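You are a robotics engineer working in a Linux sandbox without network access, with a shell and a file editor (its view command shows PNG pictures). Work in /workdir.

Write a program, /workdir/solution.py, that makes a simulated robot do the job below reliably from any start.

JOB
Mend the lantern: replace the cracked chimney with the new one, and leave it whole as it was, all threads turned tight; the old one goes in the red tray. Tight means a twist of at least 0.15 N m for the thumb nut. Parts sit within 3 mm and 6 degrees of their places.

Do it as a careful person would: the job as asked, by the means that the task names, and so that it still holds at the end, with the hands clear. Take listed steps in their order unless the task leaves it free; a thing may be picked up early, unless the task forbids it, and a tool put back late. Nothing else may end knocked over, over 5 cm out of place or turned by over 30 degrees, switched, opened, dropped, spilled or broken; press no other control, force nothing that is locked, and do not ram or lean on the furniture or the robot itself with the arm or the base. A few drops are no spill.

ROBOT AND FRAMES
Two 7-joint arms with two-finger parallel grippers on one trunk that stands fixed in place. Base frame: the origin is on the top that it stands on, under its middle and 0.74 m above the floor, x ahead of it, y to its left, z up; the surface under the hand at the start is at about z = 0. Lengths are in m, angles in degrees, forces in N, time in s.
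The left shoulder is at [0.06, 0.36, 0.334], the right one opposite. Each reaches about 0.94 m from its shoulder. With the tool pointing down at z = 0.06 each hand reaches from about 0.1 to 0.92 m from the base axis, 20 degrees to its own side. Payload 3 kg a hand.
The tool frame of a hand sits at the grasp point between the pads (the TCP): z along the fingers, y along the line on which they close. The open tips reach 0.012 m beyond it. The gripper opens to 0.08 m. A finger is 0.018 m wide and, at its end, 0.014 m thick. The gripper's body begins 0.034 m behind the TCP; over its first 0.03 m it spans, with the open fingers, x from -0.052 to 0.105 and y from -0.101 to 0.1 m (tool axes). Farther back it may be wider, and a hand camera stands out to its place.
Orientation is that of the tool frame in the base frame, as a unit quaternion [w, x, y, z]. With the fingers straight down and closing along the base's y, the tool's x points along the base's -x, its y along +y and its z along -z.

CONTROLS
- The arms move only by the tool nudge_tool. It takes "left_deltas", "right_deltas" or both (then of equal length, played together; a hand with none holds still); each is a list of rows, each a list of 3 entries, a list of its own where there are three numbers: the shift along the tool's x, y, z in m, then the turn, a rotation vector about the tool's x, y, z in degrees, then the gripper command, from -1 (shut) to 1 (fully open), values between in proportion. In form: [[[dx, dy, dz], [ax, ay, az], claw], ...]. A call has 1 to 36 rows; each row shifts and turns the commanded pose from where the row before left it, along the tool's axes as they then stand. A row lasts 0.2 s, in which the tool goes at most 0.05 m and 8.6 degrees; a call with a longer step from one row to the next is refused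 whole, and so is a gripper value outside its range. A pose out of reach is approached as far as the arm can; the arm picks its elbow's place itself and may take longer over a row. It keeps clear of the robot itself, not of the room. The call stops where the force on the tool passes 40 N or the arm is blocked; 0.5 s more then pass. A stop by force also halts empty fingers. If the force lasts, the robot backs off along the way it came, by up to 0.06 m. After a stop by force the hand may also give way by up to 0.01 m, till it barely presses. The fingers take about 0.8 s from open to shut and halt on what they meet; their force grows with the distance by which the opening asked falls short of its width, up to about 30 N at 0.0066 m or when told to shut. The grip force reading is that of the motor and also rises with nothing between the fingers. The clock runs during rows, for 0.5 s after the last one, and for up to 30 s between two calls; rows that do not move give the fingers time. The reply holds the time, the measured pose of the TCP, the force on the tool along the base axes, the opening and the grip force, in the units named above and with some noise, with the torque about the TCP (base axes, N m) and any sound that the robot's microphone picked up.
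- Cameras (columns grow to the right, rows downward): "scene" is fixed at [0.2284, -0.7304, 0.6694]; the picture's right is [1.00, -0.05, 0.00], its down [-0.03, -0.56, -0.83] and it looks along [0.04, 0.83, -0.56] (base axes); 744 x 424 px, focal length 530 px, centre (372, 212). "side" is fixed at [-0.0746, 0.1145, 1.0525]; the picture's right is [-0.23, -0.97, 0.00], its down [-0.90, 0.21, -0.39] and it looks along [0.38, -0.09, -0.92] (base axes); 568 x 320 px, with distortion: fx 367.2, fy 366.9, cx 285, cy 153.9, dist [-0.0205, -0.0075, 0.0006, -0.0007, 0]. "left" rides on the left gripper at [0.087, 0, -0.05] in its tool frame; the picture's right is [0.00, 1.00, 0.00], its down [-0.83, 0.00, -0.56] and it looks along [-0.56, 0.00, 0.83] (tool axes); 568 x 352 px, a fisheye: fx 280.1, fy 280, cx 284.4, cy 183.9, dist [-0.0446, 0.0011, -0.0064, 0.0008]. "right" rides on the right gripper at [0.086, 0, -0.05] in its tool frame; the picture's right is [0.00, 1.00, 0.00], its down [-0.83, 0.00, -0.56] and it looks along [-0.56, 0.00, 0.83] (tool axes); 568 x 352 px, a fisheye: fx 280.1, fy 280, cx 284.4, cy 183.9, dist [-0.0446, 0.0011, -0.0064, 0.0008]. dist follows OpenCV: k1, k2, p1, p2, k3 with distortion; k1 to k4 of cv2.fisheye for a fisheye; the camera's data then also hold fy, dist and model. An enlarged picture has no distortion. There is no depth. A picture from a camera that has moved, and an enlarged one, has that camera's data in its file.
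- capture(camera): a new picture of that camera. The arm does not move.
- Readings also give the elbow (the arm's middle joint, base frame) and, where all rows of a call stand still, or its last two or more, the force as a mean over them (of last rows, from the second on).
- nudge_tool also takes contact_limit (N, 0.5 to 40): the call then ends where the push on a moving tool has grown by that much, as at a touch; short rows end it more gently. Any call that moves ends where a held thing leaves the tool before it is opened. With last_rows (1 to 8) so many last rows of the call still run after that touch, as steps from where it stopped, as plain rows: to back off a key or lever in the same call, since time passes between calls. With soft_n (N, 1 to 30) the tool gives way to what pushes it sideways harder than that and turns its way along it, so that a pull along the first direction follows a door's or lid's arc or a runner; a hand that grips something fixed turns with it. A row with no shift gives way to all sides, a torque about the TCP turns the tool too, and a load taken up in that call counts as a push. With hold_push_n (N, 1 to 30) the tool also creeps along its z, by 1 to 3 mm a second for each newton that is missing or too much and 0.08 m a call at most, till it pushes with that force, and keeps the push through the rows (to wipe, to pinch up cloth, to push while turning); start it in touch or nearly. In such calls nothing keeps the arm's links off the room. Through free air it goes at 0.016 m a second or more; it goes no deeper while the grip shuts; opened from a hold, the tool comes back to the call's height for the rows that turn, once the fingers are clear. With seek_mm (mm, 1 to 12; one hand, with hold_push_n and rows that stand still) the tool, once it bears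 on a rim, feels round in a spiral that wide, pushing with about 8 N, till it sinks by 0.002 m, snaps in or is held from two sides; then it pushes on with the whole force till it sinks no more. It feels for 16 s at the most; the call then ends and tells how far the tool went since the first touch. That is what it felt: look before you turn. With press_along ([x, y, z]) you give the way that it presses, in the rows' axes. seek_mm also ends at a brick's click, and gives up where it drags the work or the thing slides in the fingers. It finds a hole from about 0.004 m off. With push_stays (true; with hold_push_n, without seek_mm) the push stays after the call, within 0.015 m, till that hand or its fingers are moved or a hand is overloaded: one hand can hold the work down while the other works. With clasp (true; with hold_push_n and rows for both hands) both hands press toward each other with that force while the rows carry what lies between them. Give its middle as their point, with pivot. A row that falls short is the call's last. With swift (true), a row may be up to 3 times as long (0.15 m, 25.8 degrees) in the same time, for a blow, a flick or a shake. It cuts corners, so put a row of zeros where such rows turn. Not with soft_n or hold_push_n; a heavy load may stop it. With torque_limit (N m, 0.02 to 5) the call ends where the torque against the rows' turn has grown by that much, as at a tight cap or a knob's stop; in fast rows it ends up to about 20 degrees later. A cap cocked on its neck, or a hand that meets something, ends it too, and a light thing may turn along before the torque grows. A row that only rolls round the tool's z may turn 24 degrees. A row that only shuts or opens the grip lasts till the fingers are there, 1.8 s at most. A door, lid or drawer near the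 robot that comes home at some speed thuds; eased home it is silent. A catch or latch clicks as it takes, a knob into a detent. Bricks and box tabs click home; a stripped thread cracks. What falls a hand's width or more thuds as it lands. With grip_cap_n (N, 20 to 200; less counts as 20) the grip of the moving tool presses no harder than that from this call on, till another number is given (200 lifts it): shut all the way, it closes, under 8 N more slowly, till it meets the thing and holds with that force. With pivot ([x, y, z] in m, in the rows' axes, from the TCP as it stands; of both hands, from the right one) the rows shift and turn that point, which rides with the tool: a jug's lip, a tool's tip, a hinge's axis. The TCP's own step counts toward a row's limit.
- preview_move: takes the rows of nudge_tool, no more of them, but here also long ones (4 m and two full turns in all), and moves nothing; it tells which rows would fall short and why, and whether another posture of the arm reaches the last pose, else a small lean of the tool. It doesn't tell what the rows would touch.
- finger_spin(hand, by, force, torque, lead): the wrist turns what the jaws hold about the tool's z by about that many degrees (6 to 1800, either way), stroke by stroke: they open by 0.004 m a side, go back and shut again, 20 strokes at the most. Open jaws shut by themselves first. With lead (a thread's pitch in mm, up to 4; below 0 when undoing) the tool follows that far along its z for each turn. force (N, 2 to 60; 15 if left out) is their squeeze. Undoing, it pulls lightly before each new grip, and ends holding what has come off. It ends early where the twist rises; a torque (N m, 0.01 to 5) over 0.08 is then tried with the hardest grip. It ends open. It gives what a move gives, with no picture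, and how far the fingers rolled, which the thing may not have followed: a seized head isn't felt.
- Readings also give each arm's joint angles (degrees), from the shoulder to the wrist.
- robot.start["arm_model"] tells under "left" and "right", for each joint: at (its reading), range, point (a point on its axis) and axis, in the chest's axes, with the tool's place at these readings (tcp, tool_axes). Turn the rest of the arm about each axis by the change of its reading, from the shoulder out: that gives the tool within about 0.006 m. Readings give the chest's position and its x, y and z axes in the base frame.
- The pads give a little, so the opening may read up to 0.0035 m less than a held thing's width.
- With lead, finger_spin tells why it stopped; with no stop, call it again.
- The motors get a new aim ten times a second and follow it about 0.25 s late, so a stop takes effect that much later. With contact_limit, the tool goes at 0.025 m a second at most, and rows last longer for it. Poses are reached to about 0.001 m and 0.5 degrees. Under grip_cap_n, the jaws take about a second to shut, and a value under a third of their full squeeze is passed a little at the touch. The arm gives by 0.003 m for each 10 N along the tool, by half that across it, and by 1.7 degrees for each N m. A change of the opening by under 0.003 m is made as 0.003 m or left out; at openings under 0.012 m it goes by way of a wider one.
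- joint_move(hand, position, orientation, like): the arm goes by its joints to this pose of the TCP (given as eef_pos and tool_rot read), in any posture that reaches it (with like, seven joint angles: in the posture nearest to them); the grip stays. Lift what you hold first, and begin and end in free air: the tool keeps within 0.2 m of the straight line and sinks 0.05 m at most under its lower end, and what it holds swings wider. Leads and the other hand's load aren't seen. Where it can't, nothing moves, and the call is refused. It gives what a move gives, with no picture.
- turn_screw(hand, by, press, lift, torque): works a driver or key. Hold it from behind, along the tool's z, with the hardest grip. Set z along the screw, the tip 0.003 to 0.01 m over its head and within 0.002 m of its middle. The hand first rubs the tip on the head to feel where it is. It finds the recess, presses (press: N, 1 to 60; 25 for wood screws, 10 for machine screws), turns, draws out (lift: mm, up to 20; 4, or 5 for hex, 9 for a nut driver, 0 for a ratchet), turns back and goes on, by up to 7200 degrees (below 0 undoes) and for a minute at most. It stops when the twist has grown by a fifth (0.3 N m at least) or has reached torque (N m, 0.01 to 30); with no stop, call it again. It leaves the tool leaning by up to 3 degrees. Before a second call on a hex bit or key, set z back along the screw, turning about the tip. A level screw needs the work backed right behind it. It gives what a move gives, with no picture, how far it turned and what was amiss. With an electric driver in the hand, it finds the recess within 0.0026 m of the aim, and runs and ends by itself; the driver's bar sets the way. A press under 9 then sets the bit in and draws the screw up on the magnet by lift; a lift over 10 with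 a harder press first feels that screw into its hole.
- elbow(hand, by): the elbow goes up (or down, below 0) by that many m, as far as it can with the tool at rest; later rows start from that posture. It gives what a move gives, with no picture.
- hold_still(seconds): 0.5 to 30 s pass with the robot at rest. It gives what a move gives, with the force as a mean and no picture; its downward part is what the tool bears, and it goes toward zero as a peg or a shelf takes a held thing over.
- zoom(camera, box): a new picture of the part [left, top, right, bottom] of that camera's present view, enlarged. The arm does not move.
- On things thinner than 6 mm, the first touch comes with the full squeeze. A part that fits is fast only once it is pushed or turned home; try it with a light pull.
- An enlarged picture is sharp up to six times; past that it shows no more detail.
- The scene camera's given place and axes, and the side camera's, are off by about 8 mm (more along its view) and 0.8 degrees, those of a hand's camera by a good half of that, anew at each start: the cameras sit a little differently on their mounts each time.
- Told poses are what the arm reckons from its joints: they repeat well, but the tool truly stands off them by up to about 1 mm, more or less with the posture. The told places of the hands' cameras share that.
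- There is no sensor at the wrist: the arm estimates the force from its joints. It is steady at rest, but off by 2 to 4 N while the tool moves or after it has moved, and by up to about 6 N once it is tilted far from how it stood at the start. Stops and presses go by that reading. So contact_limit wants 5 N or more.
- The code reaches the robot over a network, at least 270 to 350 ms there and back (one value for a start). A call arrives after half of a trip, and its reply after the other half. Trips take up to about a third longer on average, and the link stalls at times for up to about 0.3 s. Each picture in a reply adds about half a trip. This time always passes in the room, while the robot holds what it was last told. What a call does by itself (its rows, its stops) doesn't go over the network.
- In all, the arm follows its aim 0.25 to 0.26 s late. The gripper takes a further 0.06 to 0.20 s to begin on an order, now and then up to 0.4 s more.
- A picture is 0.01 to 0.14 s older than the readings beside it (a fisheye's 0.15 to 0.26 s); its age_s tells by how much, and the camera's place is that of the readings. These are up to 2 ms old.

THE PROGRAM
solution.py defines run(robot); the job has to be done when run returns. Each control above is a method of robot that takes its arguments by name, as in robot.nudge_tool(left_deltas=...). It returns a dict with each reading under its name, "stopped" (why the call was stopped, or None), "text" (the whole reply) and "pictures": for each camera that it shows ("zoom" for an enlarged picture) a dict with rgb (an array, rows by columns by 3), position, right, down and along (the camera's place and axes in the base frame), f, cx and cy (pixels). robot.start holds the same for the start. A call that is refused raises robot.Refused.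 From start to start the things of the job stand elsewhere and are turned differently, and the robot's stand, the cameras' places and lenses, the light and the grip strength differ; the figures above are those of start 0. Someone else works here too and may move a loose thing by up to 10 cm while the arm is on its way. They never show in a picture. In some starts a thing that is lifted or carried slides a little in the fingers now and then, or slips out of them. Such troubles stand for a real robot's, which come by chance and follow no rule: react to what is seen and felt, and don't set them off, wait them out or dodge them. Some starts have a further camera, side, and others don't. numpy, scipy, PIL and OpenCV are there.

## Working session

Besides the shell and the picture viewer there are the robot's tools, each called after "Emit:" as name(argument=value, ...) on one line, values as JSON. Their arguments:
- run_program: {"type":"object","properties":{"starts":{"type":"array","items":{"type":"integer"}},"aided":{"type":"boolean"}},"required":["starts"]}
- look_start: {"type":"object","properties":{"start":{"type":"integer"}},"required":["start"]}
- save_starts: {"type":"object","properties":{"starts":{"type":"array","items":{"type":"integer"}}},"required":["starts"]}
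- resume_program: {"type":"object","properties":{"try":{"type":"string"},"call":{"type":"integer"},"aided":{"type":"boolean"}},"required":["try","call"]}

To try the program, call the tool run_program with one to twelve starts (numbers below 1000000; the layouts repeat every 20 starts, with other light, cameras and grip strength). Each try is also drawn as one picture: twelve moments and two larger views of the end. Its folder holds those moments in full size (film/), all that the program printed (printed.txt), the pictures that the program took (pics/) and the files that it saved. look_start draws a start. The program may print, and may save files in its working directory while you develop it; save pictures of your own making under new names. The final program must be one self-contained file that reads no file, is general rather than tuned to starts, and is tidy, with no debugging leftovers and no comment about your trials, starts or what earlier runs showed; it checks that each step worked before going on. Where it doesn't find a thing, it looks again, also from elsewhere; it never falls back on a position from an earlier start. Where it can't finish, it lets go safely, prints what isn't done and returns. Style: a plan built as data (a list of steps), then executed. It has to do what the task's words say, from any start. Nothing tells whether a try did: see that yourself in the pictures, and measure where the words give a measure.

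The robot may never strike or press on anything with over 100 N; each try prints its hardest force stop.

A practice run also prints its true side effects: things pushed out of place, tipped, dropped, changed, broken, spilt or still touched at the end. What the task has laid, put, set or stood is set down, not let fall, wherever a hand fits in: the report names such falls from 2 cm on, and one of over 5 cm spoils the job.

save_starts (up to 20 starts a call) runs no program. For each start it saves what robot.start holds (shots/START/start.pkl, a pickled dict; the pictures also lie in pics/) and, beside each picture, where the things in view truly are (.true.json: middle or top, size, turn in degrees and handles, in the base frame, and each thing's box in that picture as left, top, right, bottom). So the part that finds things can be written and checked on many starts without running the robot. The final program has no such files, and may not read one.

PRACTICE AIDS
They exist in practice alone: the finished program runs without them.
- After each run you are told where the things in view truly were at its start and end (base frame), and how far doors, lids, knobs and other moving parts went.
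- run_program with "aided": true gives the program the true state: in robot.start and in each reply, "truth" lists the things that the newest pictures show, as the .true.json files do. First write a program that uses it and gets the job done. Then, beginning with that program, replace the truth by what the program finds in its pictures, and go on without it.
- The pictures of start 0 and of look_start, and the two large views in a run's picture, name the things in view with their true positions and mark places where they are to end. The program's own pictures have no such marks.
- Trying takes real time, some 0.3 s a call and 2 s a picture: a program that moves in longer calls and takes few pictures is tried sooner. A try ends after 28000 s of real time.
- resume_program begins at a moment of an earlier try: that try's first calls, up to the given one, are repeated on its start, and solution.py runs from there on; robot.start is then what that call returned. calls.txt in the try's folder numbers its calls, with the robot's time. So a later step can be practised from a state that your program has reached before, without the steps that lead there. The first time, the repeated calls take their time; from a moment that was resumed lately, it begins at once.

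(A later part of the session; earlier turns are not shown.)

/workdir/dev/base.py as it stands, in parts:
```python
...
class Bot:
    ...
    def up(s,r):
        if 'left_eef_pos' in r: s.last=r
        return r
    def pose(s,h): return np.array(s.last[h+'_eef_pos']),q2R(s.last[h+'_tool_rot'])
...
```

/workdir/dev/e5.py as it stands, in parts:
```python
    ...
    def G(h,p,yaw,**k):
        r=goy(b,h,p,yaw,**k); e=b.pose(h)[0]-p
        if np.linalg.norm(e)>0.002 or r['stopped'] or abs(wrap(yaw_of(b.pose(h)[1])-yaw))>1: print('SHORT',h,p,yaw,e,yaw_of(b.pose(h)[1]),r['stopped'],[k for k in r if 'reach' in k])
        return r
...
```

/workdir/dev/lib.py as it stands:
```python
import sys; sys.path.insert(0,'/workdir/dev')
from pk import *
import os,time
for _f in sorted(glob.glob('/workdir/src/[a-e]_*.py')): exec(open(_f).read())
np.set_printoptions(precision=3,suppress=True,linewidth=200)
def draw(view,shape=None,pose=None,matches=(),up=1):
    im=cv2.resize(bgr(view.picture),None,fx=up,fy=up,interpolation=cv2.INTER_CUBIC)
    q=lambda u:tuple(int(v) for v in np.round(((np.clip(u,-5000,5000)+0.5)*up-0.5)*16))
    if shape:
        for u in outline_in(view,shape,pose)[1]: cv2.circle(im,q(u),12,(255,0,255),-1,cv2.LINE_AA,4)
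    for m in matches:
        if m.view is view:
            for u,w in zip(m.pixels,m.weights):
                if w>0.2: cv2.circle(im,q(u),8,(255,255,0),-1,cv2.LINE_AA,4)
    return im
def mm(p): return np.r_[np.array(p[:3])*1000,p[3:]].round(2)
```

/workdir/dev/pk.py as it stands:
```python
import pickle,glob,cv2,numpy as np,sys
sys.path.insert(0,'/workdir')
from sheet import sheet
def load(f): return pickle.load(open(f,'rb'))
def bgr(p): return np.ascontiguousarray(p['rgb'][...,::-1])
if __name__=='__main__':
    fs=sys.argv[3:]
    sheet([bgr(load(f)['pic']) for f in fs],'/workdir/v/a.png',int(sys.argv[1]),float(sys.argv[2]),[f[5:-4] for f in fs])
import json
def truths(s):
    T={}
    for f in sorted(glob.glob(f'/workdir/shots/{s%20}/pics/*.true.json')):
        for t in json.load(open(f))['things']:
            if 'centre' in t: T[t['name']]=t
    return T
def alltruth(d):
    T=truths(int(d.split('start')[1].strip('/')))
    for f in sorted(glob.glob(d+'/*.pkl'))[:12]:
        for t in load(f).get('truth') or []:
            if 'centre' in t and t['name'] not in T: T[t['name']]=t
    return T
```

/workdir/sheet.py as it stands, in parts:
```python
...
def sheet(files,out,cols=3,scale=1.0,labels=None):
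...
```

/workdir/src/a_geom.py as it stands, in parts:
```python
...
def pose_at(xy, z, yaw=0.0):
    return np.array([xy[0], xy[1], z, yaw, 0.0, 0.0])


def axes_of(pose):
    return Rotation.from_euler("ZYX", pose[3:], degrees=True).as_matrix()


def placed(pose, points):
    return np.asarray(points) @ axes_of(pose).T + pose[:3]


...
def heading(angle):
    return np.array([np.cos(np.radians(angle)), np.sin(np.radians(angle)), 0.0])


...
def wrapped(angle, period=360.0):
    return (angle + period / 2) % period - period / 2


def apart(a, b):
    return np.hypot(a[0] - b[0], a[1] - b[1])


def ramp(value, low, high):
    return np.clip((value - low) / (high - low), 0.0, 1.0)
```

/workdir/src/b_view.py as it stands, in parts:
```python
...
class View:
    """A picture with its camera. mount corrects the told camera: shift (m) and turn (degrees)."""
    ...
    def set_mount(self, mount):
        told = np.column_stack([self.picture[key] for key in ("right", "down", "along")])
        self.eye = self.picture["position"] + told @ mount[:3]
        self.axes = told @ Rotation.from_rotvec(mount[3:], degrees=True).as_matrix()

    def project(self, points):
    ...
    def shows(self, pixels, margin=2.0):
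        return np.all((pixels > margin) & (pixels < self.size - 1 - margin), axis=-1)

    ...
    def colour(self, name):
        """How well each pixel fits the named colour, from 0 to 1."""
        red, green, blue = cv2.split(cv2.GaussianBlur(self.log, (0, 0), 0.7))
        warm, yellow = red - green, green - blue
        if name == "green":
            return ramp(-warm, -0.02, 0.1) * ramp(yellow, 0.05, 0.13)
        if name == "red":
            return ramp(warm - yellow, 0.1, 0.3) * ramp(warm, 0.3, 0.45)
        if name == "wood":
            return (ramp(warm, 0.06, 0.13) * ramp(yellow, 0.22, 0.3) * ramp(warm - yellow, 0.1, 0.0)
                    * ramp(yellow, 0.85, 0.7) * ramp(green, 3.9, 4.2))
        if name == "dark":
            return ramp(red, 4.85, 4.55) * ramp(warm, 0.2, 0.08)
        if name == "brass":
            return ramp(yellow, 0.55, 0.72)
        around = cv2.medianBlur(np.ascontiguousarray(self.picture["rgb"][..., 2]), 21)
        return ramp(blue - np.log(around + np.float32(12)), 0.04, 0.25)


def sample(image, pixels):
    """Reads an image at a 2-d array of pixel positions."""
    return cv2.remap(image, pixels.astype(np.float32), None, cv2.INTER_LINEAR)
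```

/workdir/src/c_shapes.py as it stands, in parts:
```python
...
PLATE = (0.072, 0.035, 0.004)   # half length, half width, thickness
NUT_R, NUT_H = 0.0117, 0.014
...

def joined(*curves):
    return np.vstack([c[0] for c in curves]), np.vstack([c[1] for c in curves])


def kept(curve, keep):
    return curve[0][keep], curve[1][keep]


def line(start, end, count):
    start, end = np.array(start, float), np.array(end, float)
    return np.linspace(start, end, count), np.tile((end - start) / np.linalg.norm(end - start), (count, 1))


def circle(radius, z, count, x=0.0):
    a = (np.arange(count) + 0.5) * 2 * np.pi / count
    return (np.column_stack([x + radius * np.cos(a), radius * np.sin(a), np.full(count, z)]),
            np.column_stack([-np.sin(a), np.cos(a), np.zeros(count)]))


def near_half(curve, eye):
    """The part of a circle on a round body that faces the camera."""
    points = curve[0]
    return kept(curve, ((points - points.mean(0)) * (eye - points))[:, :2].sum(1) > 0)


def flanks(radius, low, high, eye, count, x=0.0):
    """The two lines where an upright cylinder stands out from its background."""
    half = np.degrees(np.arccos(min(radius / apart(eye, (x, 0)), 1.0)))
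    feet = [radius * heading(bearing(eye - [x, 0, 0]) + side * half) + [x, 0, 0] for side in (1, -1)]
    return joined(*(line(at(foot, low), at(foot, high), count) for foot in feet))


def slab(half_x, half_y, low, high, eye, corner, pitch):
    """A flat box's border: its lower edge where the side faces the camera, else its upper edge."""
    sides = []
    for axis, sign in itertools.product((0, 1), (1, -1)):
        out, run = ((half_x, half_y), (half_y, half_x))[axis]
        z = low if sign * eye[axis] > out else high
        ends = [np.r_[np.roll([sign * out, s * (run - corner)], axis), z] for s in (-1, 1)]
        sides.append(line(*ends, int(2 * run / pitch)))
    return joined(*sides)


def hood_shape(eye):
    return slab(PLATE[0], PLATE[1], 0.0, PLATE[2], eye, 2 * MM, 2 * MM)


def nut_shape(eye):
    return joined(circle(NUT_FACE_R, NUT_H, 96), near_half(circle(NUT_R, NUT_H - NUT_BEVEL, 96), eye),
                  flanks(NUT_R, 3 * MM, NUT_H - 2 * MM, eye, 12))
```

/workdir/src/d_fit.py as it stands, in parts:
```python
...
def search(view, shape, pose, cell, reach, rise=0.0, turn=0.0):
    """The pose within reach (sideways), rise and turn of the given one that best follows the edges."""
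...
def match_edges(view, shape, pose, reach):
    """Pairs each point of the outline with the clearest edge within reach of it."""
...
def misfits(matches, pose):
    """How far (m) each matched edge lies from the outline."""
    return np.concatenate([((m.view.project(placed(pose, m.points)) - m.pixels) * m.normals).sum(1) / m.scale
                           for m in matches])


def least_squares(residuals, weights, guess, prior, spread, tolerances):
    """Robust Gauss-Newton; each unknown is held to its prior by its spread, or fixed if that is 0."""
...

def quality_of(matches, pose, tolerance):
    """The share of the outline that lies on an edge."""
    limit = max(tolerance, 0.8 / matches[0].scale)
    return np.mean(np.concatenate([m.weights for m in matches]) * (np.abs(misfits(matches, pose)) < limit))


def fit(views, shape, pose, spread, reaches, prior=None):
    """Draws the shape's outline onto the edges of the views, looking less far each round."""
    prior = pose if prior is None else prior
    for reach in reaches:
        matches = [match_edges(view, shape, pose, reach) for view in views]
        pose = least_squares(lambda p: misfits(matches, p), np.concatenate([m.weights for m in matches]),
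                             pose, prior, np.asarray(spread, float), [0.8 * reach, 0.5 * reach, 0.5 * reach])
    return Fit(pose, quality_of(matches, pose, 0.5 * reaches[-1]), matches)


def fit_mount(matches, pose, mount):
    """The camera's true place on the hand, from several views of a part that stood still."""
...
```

View /workdir/v/a.png

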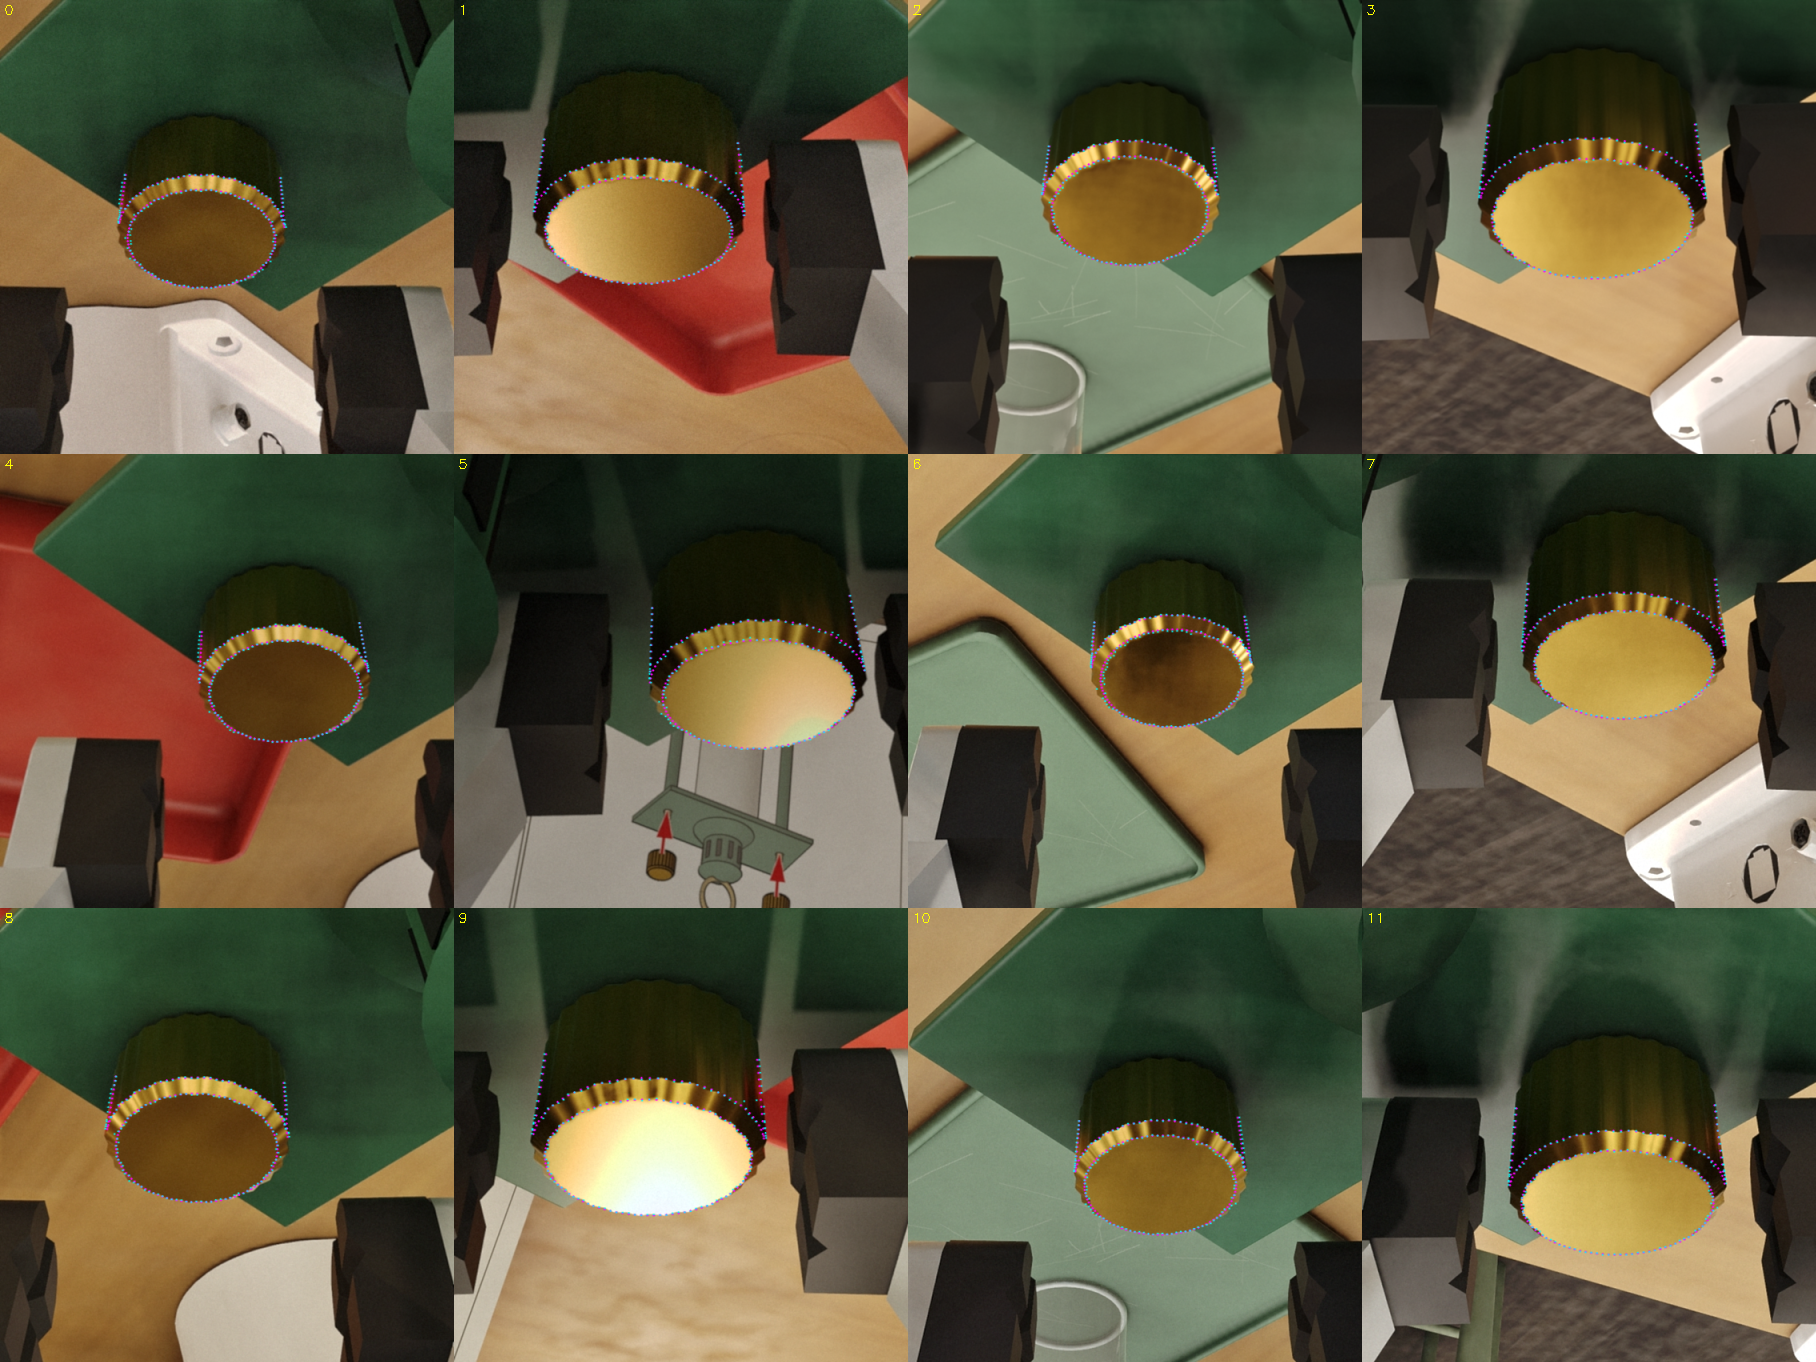

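```bash
cd /workdir/dev && cat >> lib.py <<'EOF'
from scipy.optimize import least_squares as _ls
def fit_dims(groups,make,dims,spread,reaches,rounds=3):
    """groups: (views,pose); make(dims)->shape. Poses are held to their priors by spread."""
    dims=np.array(dims,float); spread=np.array(spread,float); free=np.flatnonzero(spread); poses=[g[1].copy() for g in groups]
    for _ in range(rounds):
        fits=[fit(g[0],make(dims),p,spread,reaches,g[1]) for g,p in zip(groups,poses)]; poses=[f.pose for f in fits]
        H=np.zeros((len(dims),)*2); b=np.zeros(len(dims))
        for f,g in zip(fits,groups):
            def res(dm,p):
                out=[]
                for m in f.matches:
                    pts=make(dm)((m.view.eye-f.pose[:3])@axes_of(f.pose))[0]
                    if len(pts)!=len(m.points): pts=m.points
                    else:
                        base=make(dims)((m.view.eye-f.pose[:3])@axes_of(f.pose))[0]; pts=m.points+(pts-base) if len(base)==len(pts) else m.points
                    out.append(m._replace(points=pts))
                return misfits(out,p)
            r=res(dims,f.pose); w=np.concatenate([m.weights for m in f.matches])/(1+(r/(0.5*reaches[-1]))**2)**2/(0.4e-3)**2
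            A=np.column_stack([(res(dims+1e-6*np.eye(len(dims))[i],f.pose)-r)/1e-6 for i in range(len(dims))])
            B=np.column_stack([(res(dims,f.pose+1e-3*spread*np.eye(6)[i])-r)/1e-3 for i in free])
            BB=B.T@(B*w[:,None])+np.eye(len(free)); AB=A.T@(B*w[:,None]); gb=B.T@(w*r)+(f.pose-g[1])[free]/spread[free]
            H+=A.T@(A*w[:,None])-AB@np.linalg.solve(BB,AB.T); b+=A.T@(w*r)-AB@np.linalg.solve(BB,gb)
        dims-=np.linalg.solve(H+np.eye(len(dims))/0.002**2,b); print('dims',(dims*1000).round(2),'q',np.mean([f.quality for f in fits]).round(2),'dz',np.mean([f.pose[2]-g[1][2] for f,g in zip(fits,groups)])*1000)
    return dims,fits
EOF
cat > t3.py <<'EOF'
from lib import *
M=pickle.load(open('mounts.pkl','rb')); G=[];GP=[]
for d in sorted(glob.glob('/workdir/runs/018_*'))[::2]:
  for h in('right','left'):
    P,m=M[d,h]; psi=P[3]%180-(180 if h=='left' else 0); N=pose_at(P[:3]+0.056*heading(psi),0.146)
    vs=[View(load(f'{d}/{h}_{n}.pkl')['pic'],m) for n in('hov0','hov1','nut0','nut1')]
    p=np.mean([search(v,nut_shape,N,0.6*MM,4*MM) for v in vs],0); G.append((vs,p))
def make(D):
    return lambda eye: joined(circle(D[0], NUT_H, 96), near_half(circle(D[1], NUT_H - D[2], 96), eye), flanks(D[3], 3 * MM, NUT_H - 2 * MM, eye, 12))
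D,fits=fit_dims(G,make,[.0105,.0119,.0013,.0119],[.01,.01,.002,0,0,0],[1*MM,.7*MM])
for f in fits: print(mm(f.pose)[2],end=' ')
EOF
python3 t3.py
```

```text
dims [10.47 12.01  1.19 11.98] q 0.84 dz 0.24592319550294228
dims [10.46 12.08  1.13 12.02] q 0.85 dz 0.24907425965929364
dims [10.45 12.11  1.09 12.05] q 0.85 dz 0.25051717712012517
146.41 146.45 145.36 146.36 146.13 146.45 146.07 146.1 146.8 146.85 145.68 146.36 
```

```bash
cd /workdir/dev && sed -i 's/^NUT_R, NUT_H = .*/NUT_R, NUT_H = 0.012, 0.014/; s/^NUT_FACE_R, NUT_BEVEL = .*/NUT_FACE_R, NUT_BEVEL = 0.01047, 0.0012/' ../src/c_shapes.py && cat > t4.py <<'EOF'
from lib import *
M=pickle.load(open('mounts.pkl','rb'))
# residual of each plate side against the model, by the angle at which the side is seen
rows=[]
for d in sorted(glob.glob('/workdir/runs/018_*')):
  for h in('right','left'):
    P,m=M[d,h]
    for i in range(5):
        v=View(load(f'{d}/{h}_cal{i}.pkl')['pic'],m); k=match_edges(v,hood_shape,P,1.2*MM); r=misfits([k],P)
        eye=(v.eye-P[:3])@axes_of(P)
        for ax in(0,1):
            for sg in(1,-1):
                sel=(np.abs(sg*k.points[:,ax]-PLATE[ax])<1e-6)&(k.weights>.5)
                if sel.sum()<10: continue
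                o=np.zeros(3); o[ax]=sg*1e-4; du=((v.project(placed(P,k.points[sel]+o))-v.project(placed(P,k.points[sel])))*k.normals[sel]).sum(1)/k.scale/1e-4
                rows.append((ax,(sg*eye[ax]-PLATE[ax])/eye[2],np.median(-r[sel]/du)*1000,i))
R=np.array(rows)
for ax in(0,1):
    for lo,hi in((-1,-.6),(-.6,-.4),(-.4,-.2),(-.2,-.05),(-.05,0),(0,.05),(.05,.15),(.15,.4)):
        s=(R[:,0]==ax)&(R[:,1]>lo)&(R[:,1]<=hi)
        if s.sum()>3: print(ax,lo,hi,s.sum(),np.percentile(R[s,2],[10,50,90]).round(2))
EOF
python3 t4.py
```

```text
0 -1 -0.6 68 [-0.19  0.05  0.45]
0 -0.6 -0.4 34 [-0.22  0.05  0.22]
0 -0.4 -0.2 51 [-0.04  0.03  0.27]
0 -0.2 -0.05 27 [-0.03  0.07  0.44]
0 -0.05 0 5 [0.   0.03 0.51]
0 0 0.05 22 [-0.06  0.05  0.22]
0 0.05 0.15 33 [-0.23 -0.06  0.18]
1 -1 -0.6 27 [-0.28 -0.09  0.03]
1 -0.6 -0.4 45 [-0.21 -0.08  0.03]
1 -0.4 -0.2 36 [-0.13 -0.04  0.11]
1 -0.2 -0.05 34 [-0.28 -0.04  0.07]
1 -0.05 0 13 [-0.3  -0.03  0.06]
1 0 0.05 14 [-0.25 -0.08  0.12]
1 0.05 0.15 10 [-0.26 -0.07  0.07]
1 0.15 0.4 61 [-0.19 -0.08  0.08]
```

```bash
cd /workdir/dev && cat > t5.py <<'EOF'
from lib import *
M=pickle.load(open('mounts.pkl','rb')); A=[]
for d in sorted(glob.glob('/workdir/runs/018_*')):
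  for h in('right','left'):
    P,m=M[d,h]; psi=P[3]%180-(180 if h=='left' else 0); N=pose_at(P[:3]+0.056*heading(psi),0.146)
    vs=[View(load(f'{d}/{h}_{n}.pkl')['pic'],m) for n in('hov0','hov1','nut0','nut1')]
    ps=[fit([v],nut_shape,search(v,nut_shape,N,0.6*MM,4*MM,1.2*MM),[.01,.01,.003,0,0,0],[1*MM,0.7*MM,0.7*MM],N).pose for v in vs]
    J=fit(vs[2:],nut_shape,np.mean(ps[2:],0),[.01,.01,.003,0,0,0],[1*MM,0.7*MM,0.7*MM],N)
    row=[]
    for p,y in zip(ps,(-45,45,-45,45)):
        e=p[:3]-J.pose[:3]; row+=[e@heading(psi+y),e@heading(psi+y+90),e[2]]
    A.append(np.r_[row,(J.pose-N)[:3]]*1000)
A=np.array(A); print(A.mean(0).round(2)); print(A.std(0).round(2)); print(np.abs(A).max(0).round(2))
EOF
python3 t5.py
```

```text
[ 0.18 -0.02 -0.25  0.19 -0.04 -0.36 -0.03  0.02  0.03 -0.16  0.02  0.08  0.03  0.07  0.48]
[0.51 0.19 0.44 0.6  0.19 0.38 0.49 0.11 0.31 0.52 0.12 0.31 0.43 0.31 0.48]
[1.16 0.4  0.84 1.3  0.34 0.92 1.   0.32 0.66 1.1  0.21 0.88 0.85 0.65 1.45]
```

```bash
cd /workdir/dev && cat > t6.py <<'EOF'
from lib import *
L=lambda r,n:load(f'/workdir/runs/{r}_start1/c{n:03d}.pkl')
for r in('014','015','016','017'):
    for f in sorted(glob.glob(f'/workdir/runs/{r}_start1/c0*.pkl')):
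        d=load(f); s=d['state']; print(r,f[-7:-4],d['pic']['rgb'].shape[0],np.round(d['pic']['position'],3),end=' | ')
    print()
P0=pose_at([.401,.014],.142,70); ms=[]
for r,n in(('015',2),('015',3),('015',4),('015',6),('016',23),('016',24)):
    v=View(L(r,n)['pic']); p=search(v,hood_shape,P0,2*MM,14*MM,0,5)
    f=fit([v],hood_shape,p,[.02,.02,.01,5,1,1],[4*MM,2*MM,1*MM,0.6*MM]); ms+=f.matches; print(f.quality)
P,m=fit_mount(ms,P0,np.zeros(6))
def res(x):
    for k in ms:k.view.set_mount(x[6:])
    return misfits(ms,x[:6])
x=least_squares(res,np.concatenate([k.weights for k in ms]),np.r_[P0,m],np.r_[P0,np.zeros(6)],np.array([.0003,.0003,.0003,.3,.05,.05,.006,.006,.006,.7,.7,.7]),np.array([20,5,2,1,.5,.4,.4])*MM)
print(mm(x[:6]),mm(x[6:])); pickle.dump(x,open('m1.pkl','wb'))
EOF
python3 t6.py | cut -c1-1500
```

```text
014 001 352 [0.344 0.028 0.38 ] | 014 002 568 [0.344 0.027 0.211] | 014 003 568 [0.345 0.029 0.218] | 014 004 568 [0.346 0.029 0.23 ] | 014 005 568 [0.346 0.029 0.31 ] | 014 006 568 [ 0.495 -0.1    0.11 ] | 014 007 352 [ 0.462 -0.     0.382] | 014 008 568 [0.463 0.001 0.213] | 014 009 568 [0.458 0.001 0.218] | 014 010 568 [0.458 0.001 0.232] | 014 011 568 [0.458 0.001 0.312] | 014 012 568 [0.494 0.12  0.112] | 
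015 001 424 [1.107 0.782 0.849] | 015 002 352 [ 0.372 -0.067  0.38 ] | 015 003 568 [ 0.372 -0.067  0.38 ] | 015 004 352 [ 0.372 -0.067  0.31 ] | 015 005 568 [ 0.372 -0.067  0.31 ] | 015 006 352 [ 0.372 -0.068  0.257] | 015 007 352 [ 0.372 -0.068  0.257] | 015 008 352 [ 0.372 -0.067  0.29 ] | 015 009 424 [1.107 0.782 0.849] | 015 010 352 [ 0.372 -0.067  0.35 ] | 015 011 424 [1.107 0.782 0.849] | 015 012 352 [ 0.615 -0.     0.116] | 015 013 352 [0.614 0.    0.25 ] | 015 014 352 [ 0.372 -0.067  0.35 ] | 015 015 352 [ 0.372 -0.066  0.271] | 015 016 568 [ 0.372 -0.066  0.271] | 015 017 352 [ 0.372 -0.067  0.175] | 015 018 352 [ 0.372 -0.067  0.35 ] | 015 019 424 [1.107 0.782 0.849] | 015 020 352 [ 0.328 -0.243  0.18 ] | 015 021 352 [ 0.329 -0.243  0.349] | 015 022 352 [ 0.372 -0.067  0.35 ] | 015 023 568 [ 0.372 -0.067  0.35 ] | 
016 001 352 [0.371 0.193 0.349] | 016 002 352 [0.371 0.193 0.25 ] | 016 003 568 [0.371 0.193 0.25 ] | 016 004 352 [0.371 0.192 0.35 ] | 016 005 568 [0.371 0.192 0.35 ] | 016 006 352 [ 0.372 -0.067  0.35 ] | 016 007 568 [ 0.372 -0.067  0.35 ] | 016 008 352 [ 0.372 -0.067  0.25 ] | 016 009 568 [ 0.372 -0.067  0.25 ] | 016 010 352 [ 0.372 -0.067  0.177] | 016 011 352 [ 0.372 -0.068  0.269] | 016 012 568 [ 0.372 -0.068  0.269] | 016 013 352 [ 0.615 -0.001  0.2  ] | 016 014 352 [ 0.615 -0.001  0.114] | 016 015 352 [ 0.372 -0.067  0.35 ] | 016 016 352 [ 0.372 -0.067  0.279] | 016 017 568 [ 0.372 -0.067  0.279] | 016 018 568 [ 0.368 -0.066  0.268] | 016 019 568 [ 0.369 -0.066  0.268] | 016 020 568 [ 0.371 -0.066  0.256] | 016 021 568 [ 0.371 -0.066  0.256] | 016 022 568 [ 0.372 -0.067  0.256] | 016 023 352 [ 0.372 -0.067  0.35 ] | 016 024 568 [ 0.372 -0.067  0.35 ] | 
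017 001 352 [ 0.495 -0.1    0.13 ] | 017 002 568 [ 0.495 -0.1    0.13 ] | 017 003 568 [ 0.495 -0.1    0.065] | 017 004 568 [ 0.495 -0.1    0.35 ] | 017 005 352 [ 0.457 -0.011  0.31 ] | 017 006 568 [ 0.457 -0.012  0.234] | 017 007 568 [ 0.456 -0.011  0.217] | 017 008 568 [ 0.456 -0.011  0.217] | 017 009 568 [ 0.456 -0.009  0.214] | 017 010 352 [0.495 0.119 0.132] | 017 011 568 [0.495 0.119 0.131] | 017 012 568 [0.495 0.12  0.067] | 017 013 568 [0.494 0.119 0.352] | 017 014 352 [0.346 0.04  0.311] | 017 015 568 [0.346 0.039 0.236] | 017 016 568 [0.348 0.039 0.22 ] | 017 017 568 [0.348 0.039 0.219] | 017 018 568 [0.351 0.057 0.213] | 
0.79001606
0.7546198
0.4880761
0.53264225
0.74501634
0.50934577
[401.    13.98 142.02  69.98  -0.    -0.  ] [ 1.91 -1.01 11.4   0.24 -0.   -0.11]
```

```bash
cd /workdir/dev && python3 - <<'EOF'
s=open('../src/c_shapes.py').read()
i=s.index('def flanks'); j=s.index('def slab')
s=s[:i]+'''def rod(curve, radius, eye):
    """The two borders of a round rod that runs along the curve."""
    points, tangents = curve
    across = np.cross(tangents, points - eye)
    across *= radius / (np.linalg.norm(across, axis=1, keepdims=True) + 1e-12)
    return joined((points + across, tangents), (points - across, tangents))


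'''+s[j:]
s=s.replace("flanks(NUT_R, 3 * MM, NUT_H - 2 * MM, eye, 12))","rod(line(3 * MM * UP, 12 * MM * UP, 12), NUT_R + 0.1 * MM, eye))")
open('../src/c_shapes.py','w').write(s)
EOF
cat > t7.py <<'EOF'
from lib import *
x=pickle.load(open('m1.pkl','rb')); m=x[6:]
V=lambda r,n:View(load(f'/workdir/runs/{r}_start1/c{n:03d}.pkl')['pic'],m)
F=pose_at(x[:2],0,x[3]); ims=[]
def foot(D):
    def s(eye):
        c=[circle(D[0],D[2],72),circle(D[1],D[2],72),slab(D[3],D[4],0.002,0.016,eye,0.008,0.004)]
        for sx in(-0.056,0.056): c+=[circle(D[5],0.153,12,sx),circle(D[6],0.142,20,sx),rod(line([sx,0,0.145],[sx,0,0.151],6),D[7],eye)]
        return joined(*c)
    return s
vs=[V('015',23),V('016',7),V('016',9)]
D,fits=fit_dims([([v],F) for v in vs],foot,[.0355,.031,.026,.075,.05,.002,.0055,.003],[.0005,.0005,.0003,.5,0,0],[2*MM,1*MM,.7*MM],4)
ims+=[draw(v,foot(D),f.pose,f.matches) for v,f in zip(vs,fits)]
def chim(D):
    return lambda eye: joined(rod(circle(D[0],0.123-D[1],72),D[1],eye),rod(circle(D[0],D[1],72),D[1],eye))
vs=[V('015',16),V('016',3),V('016',12)]; ps=[pose_at(x[:2],.018),pose_at([.4,.274],.005),pose_at(x[:2],.018)]
D,fits=fit_dims([([v],p) for v,p in zip(vs,ps)],chim,[.0275,.0015],[.002,.002,.0003,0,0,0],[2*MM,1*MM,.7*MM],4)
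ims+=[draw(v,chim(D),f.pose,f.matches) for v,f in zip(vs,fits)]
def hood(D):
    return lambda eye: joined(hood_shape(eye),circle(D[0],0.004,20,-.056),circle(D[0],0.004,20,.056),circle(D[1],D[2],48),near_half(circle(D[3],0.004,48),eye))
H=x[:6]; vs=[V('015',3),V('015',5),V('016',24)]
D,fits=fit_dims([([v],H) for v in vs],hood,[.004,.018,.034,.025],[.001,.001,.0003,.5,0,0],[3*MM,2*MM,1*MM],4)
ims+=[draw(v,hood(D),f.pose,f.matches) for v,f in zip(vs,fits)]
sheet(ims,'/workdir/v/a.png',3,1)
EOF
python3 t7.py
```

```text
dims [35.62 31.22 25.32 74.93 49.71  2.03  5.44  3.06] q 0.36 dz -0.09135352265934901
dims [35.66 31.41 24.95 74.85 49.64  2.03  5.4   3.09] q 0.5 dz -0.029302264120178022
dims [35.7  31.51 24.85 74.85 49.61  2.03  5.37  3.12] q 0.51 dz 0.04379072124589374
dims [35.72 31.56 24.87 74.86 49.61  2.03  5.34  3.13] q 0.52 dz 0.07061495011137198
dims [27.56  1.51] q 0.48 dz 0.3457761503565648
dims [27.6   1.51] q 0.5 dz 0.30201661916394884
dims [27.62  1.52] q 0.5 dz 0.2450325787558885
dims [27.64  1.52] q 0.5 dz 0.2127549670741955
dims [ 4.01 18.49 33.95 25.11] q 0.56 dz 0.23287310741613534
dims [ 4.02 18.9  33.95 25.19] q 0.6 dz 0.22546421675000614
dims [ 4.03 19.12 34.38 25.27] q 0.64 dz 0.328599503246485
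dims [ 4.06 19.18 34.44 25.34] q 0.69 dz 0.3548395961214627
```

View /workdir/v/a.png

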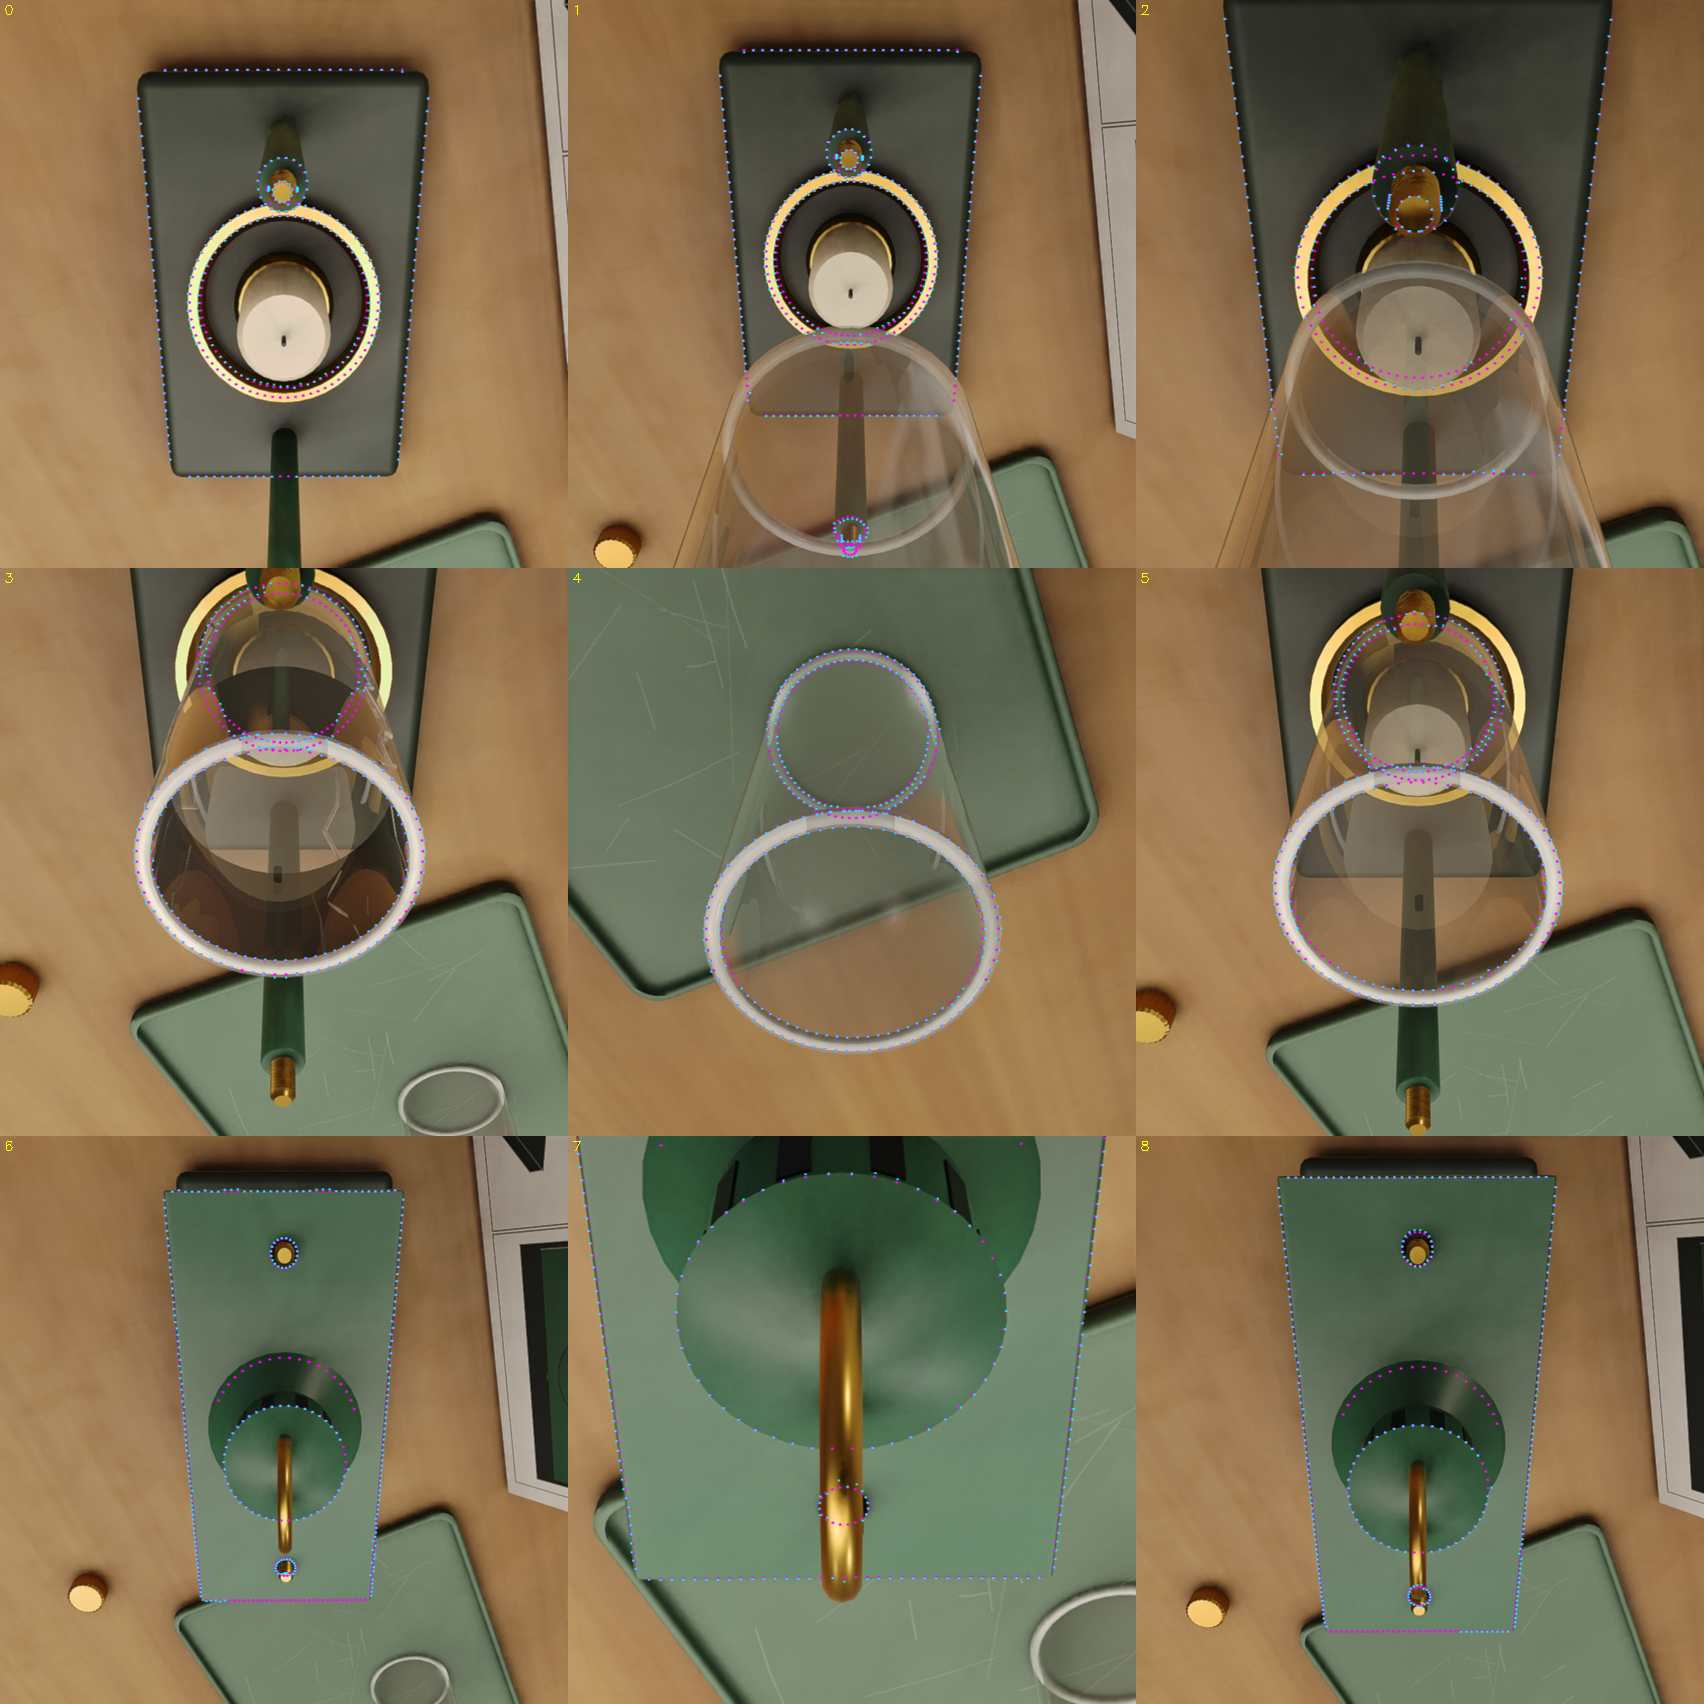

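```bash
cd /workdir/dev && sed -i 's/\[.0355,.031,.026,.075,.05,.002,.0055,.003\]/[.0365,.0328,.028,.075,.05,.002,.0055,.003]/; s/\[.004,.018,.034,.025\]/[.004,.0192,.0345,.027]/' t7.py && python3 t7.py | awk 'NR%4==0'; df -h /workdir | tail -1
python3 - <<'EOF'
s=open('/workdir/src/c_shapes.py').read()
i=s.index('PLATE = '); j=s.index('def joined')
s=s[:i]+'''PLATE = (0.072, 0.035, 0.004)   # the hood's plate: half length, half width, thickness
STUD_X = 0.056                  # from the lantern's middle to each stud
NUT_R, NUT_H = 0.012, 0.014
GLASS_R, GLASS_H, RIM_R = 0.0276, 0.123, 0.0015
# Heights in the whole lantern.
GLASS_Z, COLLAR_Z, HOOD_Z, NUT_Z, STUD_Z = 0.018, 0.028, 0.142, 0.146, 0.153


'''+s[j:]
i=s.index('def hood_shape')
s=s[:i]+'''def plate_shape(eye):
    return slab(PLATE[0], PLATE[1], 0.0, PLATE[2], eye, 2 * MM, 2 * MM)


def hood_shape(eye):
    return joined(plate_shape(eye), circle(0.0192, 0.0345, 36), near_half(circle(0.027, PLATE[2], 36), eye))


def plate_end_shape(eye):
    """The end of the plate around one stud, seen from the nut's seat."""
    shift = np.array([STUD_X, 0.0, PLATE[2]])
    points, tangents = plate_shape(eye + shift)
    return kept((points - shift, tangents), points[:, 0] > 0.03)


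def stud_shape(eye):
    """A stud's tip and shank, from the nut's seat up."""
    return joined(circle(0.002, STUD_Z - NUT_Z, 24), rod(line(1 * MM * UP, 5 * MM * UP, 10), 0.003, eye))


def foot_shape(eye):
    curves = [slab(0.075, 0.0497, 0.002, 0.016, eye, 8 * MM, 4 * MM),
              circle(0.0365, COLLAR_Z, 60), circle(0.0328, COLLAR_Z, 60)]
    for x in (-STUD_X, STUD_X):
        curves += [circle(0.002, STUD_Z, 12, x), rod(line([x, 0, 0.144], [x, 0, 0.151], 7), 0.003, eye),
                   rod(line([x, 0, 0.11], [x, 0, 0.14], 7), 0.0055, eye)]
    return joined(*curves)


def nut_shape(eye):
    return joined(circle(0.01047, NUT_H, 96), near_half(circle(NUT_R, NUT_H - 1.2 * MM, 96), eye),
                  rod(line(3 * MM * UP, 12 * MM * UP, 12), NUT_R + 0.1 * MM, eye))


def top_rim_shape(eye):
    return rod(circle(GLASS_R, GLASS_H - RIM_R, 72), RIM_R, eye)


def bottom_rim_shape(eye):
    return rod(circle(GLASS_R, RIM_R, 72), RIM_R, eye)


def tray_shape(eye):
    return slab(0.084, 0.084, 0.003, 0.03, eye, 15 * MM, 4 * MM)


# A patch is a flat area of one colour: its height on the part and its signed distance from the border.
Patch = namedtuple("Patch", "colour z distance margin")
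Kind = namedtuple("Kind", "name shape patches period cell")


def box_patch(colour, z, half_x, half_y):
    return Patch(colour, z, lambda u, v: np.maximum(abs(u) - half_x, abs(v) - half_y), 0.016)


def ring_patch(colour, z, radius, half_width, margin):
    return Patch(colour, z, lambda u, v: abs(np.hypot(u, v) - radius) - half_width, margin)


# period: the turn after which the thing looks the same (0 if round); cell: the grain of its edge search.
LANTERN = Kind("lantern", hood_shape, [box_patch("green", 0.004, *PLATE[:2]),
                                       box_patch("not wood", 0.01 - HOOD_Z, 0.075, 0.05)], 180, 2 * MM)
HOOD = Kind("hood", hood_shape, [box_patch("green", 0.004, *PLATE[:2])], 180, 2 * MM)
FOOT = Kind("lantern's foot", foot_shape, [box_patch("dark", 0.012, 0.075, 0.05),
                                           box_patch("not wood", 0.012, 0.075, 0.05)], 180, 2 * MM)
CHIMNEY = Kind("chimney", top_rim_shape, [ring_patch("pale", GLASS_H - RIM_R, GLASS_R, 0.002, 0.008)] * 2
               + [ring_patch("pale", RIM_R, GLASS_R, 0.002, 0.008)], 0, 1.2 * MM)
NUT = Kind("thumb nut", nut_shape, [ring_patch("not wood", 0.007, 0.0, 0.013, 0.012),
                                    ring_patch("brass", 0.007, 0.0, 0.013, 0.012)], 0, 0.8 * MM)
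TRAY = Kind("red tray", tray_shape, [box_patch("red", 0.02, 0.085, 0.085)], 90, 3 * MM)
'''
open('/workdir/src/c_shapes.py','w').write(s)
s=open('/workdir/src/b_view.py').read()
s=s.replace('''        if name == "dark":''','''        if name == "not wood":
            return 1 - self.colour("wood")
        if name == "dark":''')
open('/workdir/src/b_view.py','w').write(s)
s=open('/workdir/src/d_fit.py').read()
i=s.index('def quality_of'); j=s.index('def fit(')
s=s[:i]+'''def quality_of(matches, pose, tolerance):
    """The share of the outline that lies on an edge, for the direction in which it is least."""
    shares = []
    for m in matches:
        on_edge = m.weights * (np.abs(misfits([m], pose)) < max(tolerance, 0.8 / m.scale))
        counted = m.normals * np.where(m.view.shows(m.pixels), 1.0, 0.5)[:, None]
        ratio = np.linalg.solve(counted.T @ counted, m.normals.T @ (m.normals * on_edge[:, None]))
        shares.append(np.linalg.eigvals(ratio).real.min())
    return min(shares)


'''+s[j:]
s+='''

# ---------------------------------------------------------------- searching by colour

def flattened(view, image, xs, ys, z):
    """The image as it falls on the level plane at height z; 0 where the picture ends."""
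    points = np.stack(np.broadcast_arrays(xs[:, None], ys[None], z), -1)
    pixels = view.project(points)
    return sample(image, pixels) * view.shows(pixels)


def stencil(patch, yaw, cell):
    """Weights that give 1 on the patch's colour with none of it around, and 0 on an even area."""
    span = np.arange(-int(0.145 / cell), int(0.145 / cell) + 1) * cell
    c, s, _ = heading(yaw)
    distance = patch.distance(c * span[:, None] + s * span, c * span - s * span[:, None])
    inside = ramp(distance, cell / 2, -cell / 2)
    around = (distance > cell) * (distance < patch.margin)
    return (inside / inside.sum() - around / around.sum()).astype(np.float32)


def scan(views, kind, z, middle, reach, count=3):
    """The likeliest poses of a kind of thing that stands at height z within reach of the middle."""
    cell = 2.5 * MM
    xs, ys = (np.arange(c - r - 0.1, c + r + 0.1, cell) for c, r in zip(middle[:2], np.broadcast_to(reach, 2)))
    yaws = np.arange(0, max(kind.period, 1), 10)
    stencils = [[stencil(patch, yaw, cell) for patch in kind.patches] for yaw in yaws]
    scores = []
    for view in views:
        flats = [flattened(view, view.colour(p.colour), xs, ys, z + p.z) for p in kind.patches]
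        scores.append([np.mean([cv2.filter2D(f, -1, s, borderType=cv2.BORDER_CONSTANT)
                                for f, s in zip(flats, turned)], 0) for turned in stencils])
    scores = np.clip(scores, 0, None)
    if len(views) > 1:
        scores = ndimage.maximum_filter(scores, (1, 1, 7, 7)) + 0.2 * scores
    scores = scores.mean(0)
    border = int(0.1 / cell)
    open_to = np.pad(np.ones((len(xs) - 2 * border, len(ys) - 2 * border), bool), border)
    found = []
    for _ in range(count):
        k, i, j = np.unravel_index((scores * open_to).argmax(), scores.shape)
        found.append((pose_at((xs[i], ys[j]), z, yaws[k]), scores[k, i, j]))
        open_to &= np.hypot(xs[:, None] - xs[i], ys - ys[j]) > 0.05
    return found
'''
open('/workdir/src/d_fit.py','w').write(s)
EOF
cat > t_scan.py <<'EOF'
from lib import *
for d in sorted(glob.glob('/workdir/runs/018_*')):
    T=alltruth(d); vs=[View(load(f'{d}/survey_{n}.pkl')['pic']) for n in('left','right','scene')]; t=time.time(); out=[]
    for kind,z,name in((LANTERN,HOOD_Z,'lantern foot'),(CHIMNEY,.005,'new chimney'),(TRAY,0,'red tray')):
        c=scan(vs,kind,z,(0.48,0),(0.42,0.58)); out.append(' '.join(f"{apart(p,T[name]['centre'])*1000:3.0f}:{s:.2f}" for p,s in c[:2]))
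    for n,kind,z,name in(('right_high',LANTERN,HOOD_Z,'lantern foot'),('chim_high',CHIMNEY,.005,'new chimney')):
        c=scan([View(load(f'{d}/{n}.pkl')['pic'])],kind,z,T[name]['centre'],0.15); out.append(' '.join(f"{apart(p,T[name]['centre'])*1000:3.0f}:{s:.2f}" for p,s in c[:2])+f" y{wrapped(c[0][0][3]-T[name]['yaw'],180):.0f}"*(kind.period>0))
    print(d[-7:],' | '.join(out),round(time.time()-t,1))
EOF
python3 t_scan.py
```

```text
dims [36.07 32.13 28.76 74.9  49.6   2.02  5.4   3.09] q 0.73 dz 0.0653704948408338
dims [27.64  1.52] q 0.5 dz 0.2127549670741955
dims [ 4.03 19.16 34.51 27.07] q 0.73 dz 0.33122756859885194
/dev/vda        252G  2.2G   80G   3% /
_start0   0:0.72  51:0.53 |   7:0.41  45:0.18 |   7:0.79  56:0.57 |   8:0.74  59:0.51 y5 |   6:0.65  58:0.12 2.1
start10   4:0.84  48:0.48 |   9:0.49 397:0.14 |  10:0.69  61:0.53 |   7:0.63  53:0.38 y4 |   9:0.68  53:0.13 2.0
start12  17:0.76  41:0.47 |   5:0.43 177:0.12 |  14:0.79  42:0.55 |   5:0.65  61:0.41 y-1 |   4:0.69  57:0.11 2.0
start13   8:0.67  48:0.34 |   7:0.35  45:0.27 |   8:0.70  42:0.50 |   9:0.57  50:0.34 y-6 |  10:0.53 114:0.15 2.0
start15   7:0.75  58:0.42 |  11:0.58 153:0.15 |  12:0.91  40:0.63 |   3:0.57 126:0.38 y4 |   5:0.64  52:0.12 1.9
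start16   4:0.88  53:0.55 |   4:0.67 445:0.12 |  11:0.74  41:0.55 |   7:0.68  60:0.45 y-4 |   6:0.57  49:0.14 2.0
start18   6:0.85  45:0.51 |   3:0.63 396:0.13 |   2:0.84  50:0.58 |   6:0.75  80:0.45 y1 |   3:0.61  53:0.13 2.0
_start2   9:0.80  42:0.44 |   6:0.52 181:0.13 |   4:0.84  48:0.61 |   3:0.57  61:0.36 y2 |   8:0.68  61:0.14 2.0
_start5   4:0.85  51:0.45 |   4:0.58 346:0.12 |  11:0.79  40:0.51 |   3:0.60  53:0.42 y-2 |   5:0.69 117:0.18 2.0
_start6   6:0.77  52:0.39 |   4:0.65 166:0.14 |   5:0.80  52:0.53 |   9:0.58  56:0.42 y4 |   6:0.63 153:0.18 2.0
_start7   4:0.78  50:0.53 |   8:0.64 410:0.13 |  10:0.88  43:0.69 |   5:0.78  50:0.53 y-1 |   3:0.64  55:0.12 2.0
_start8  10:0.68  60:0.41 |   9:0.56 182:0.15 |   3:0.60  53:0.47 |   9:0.72  45:0.49 y5 |   8:0.59  53:0.13 2.0
```

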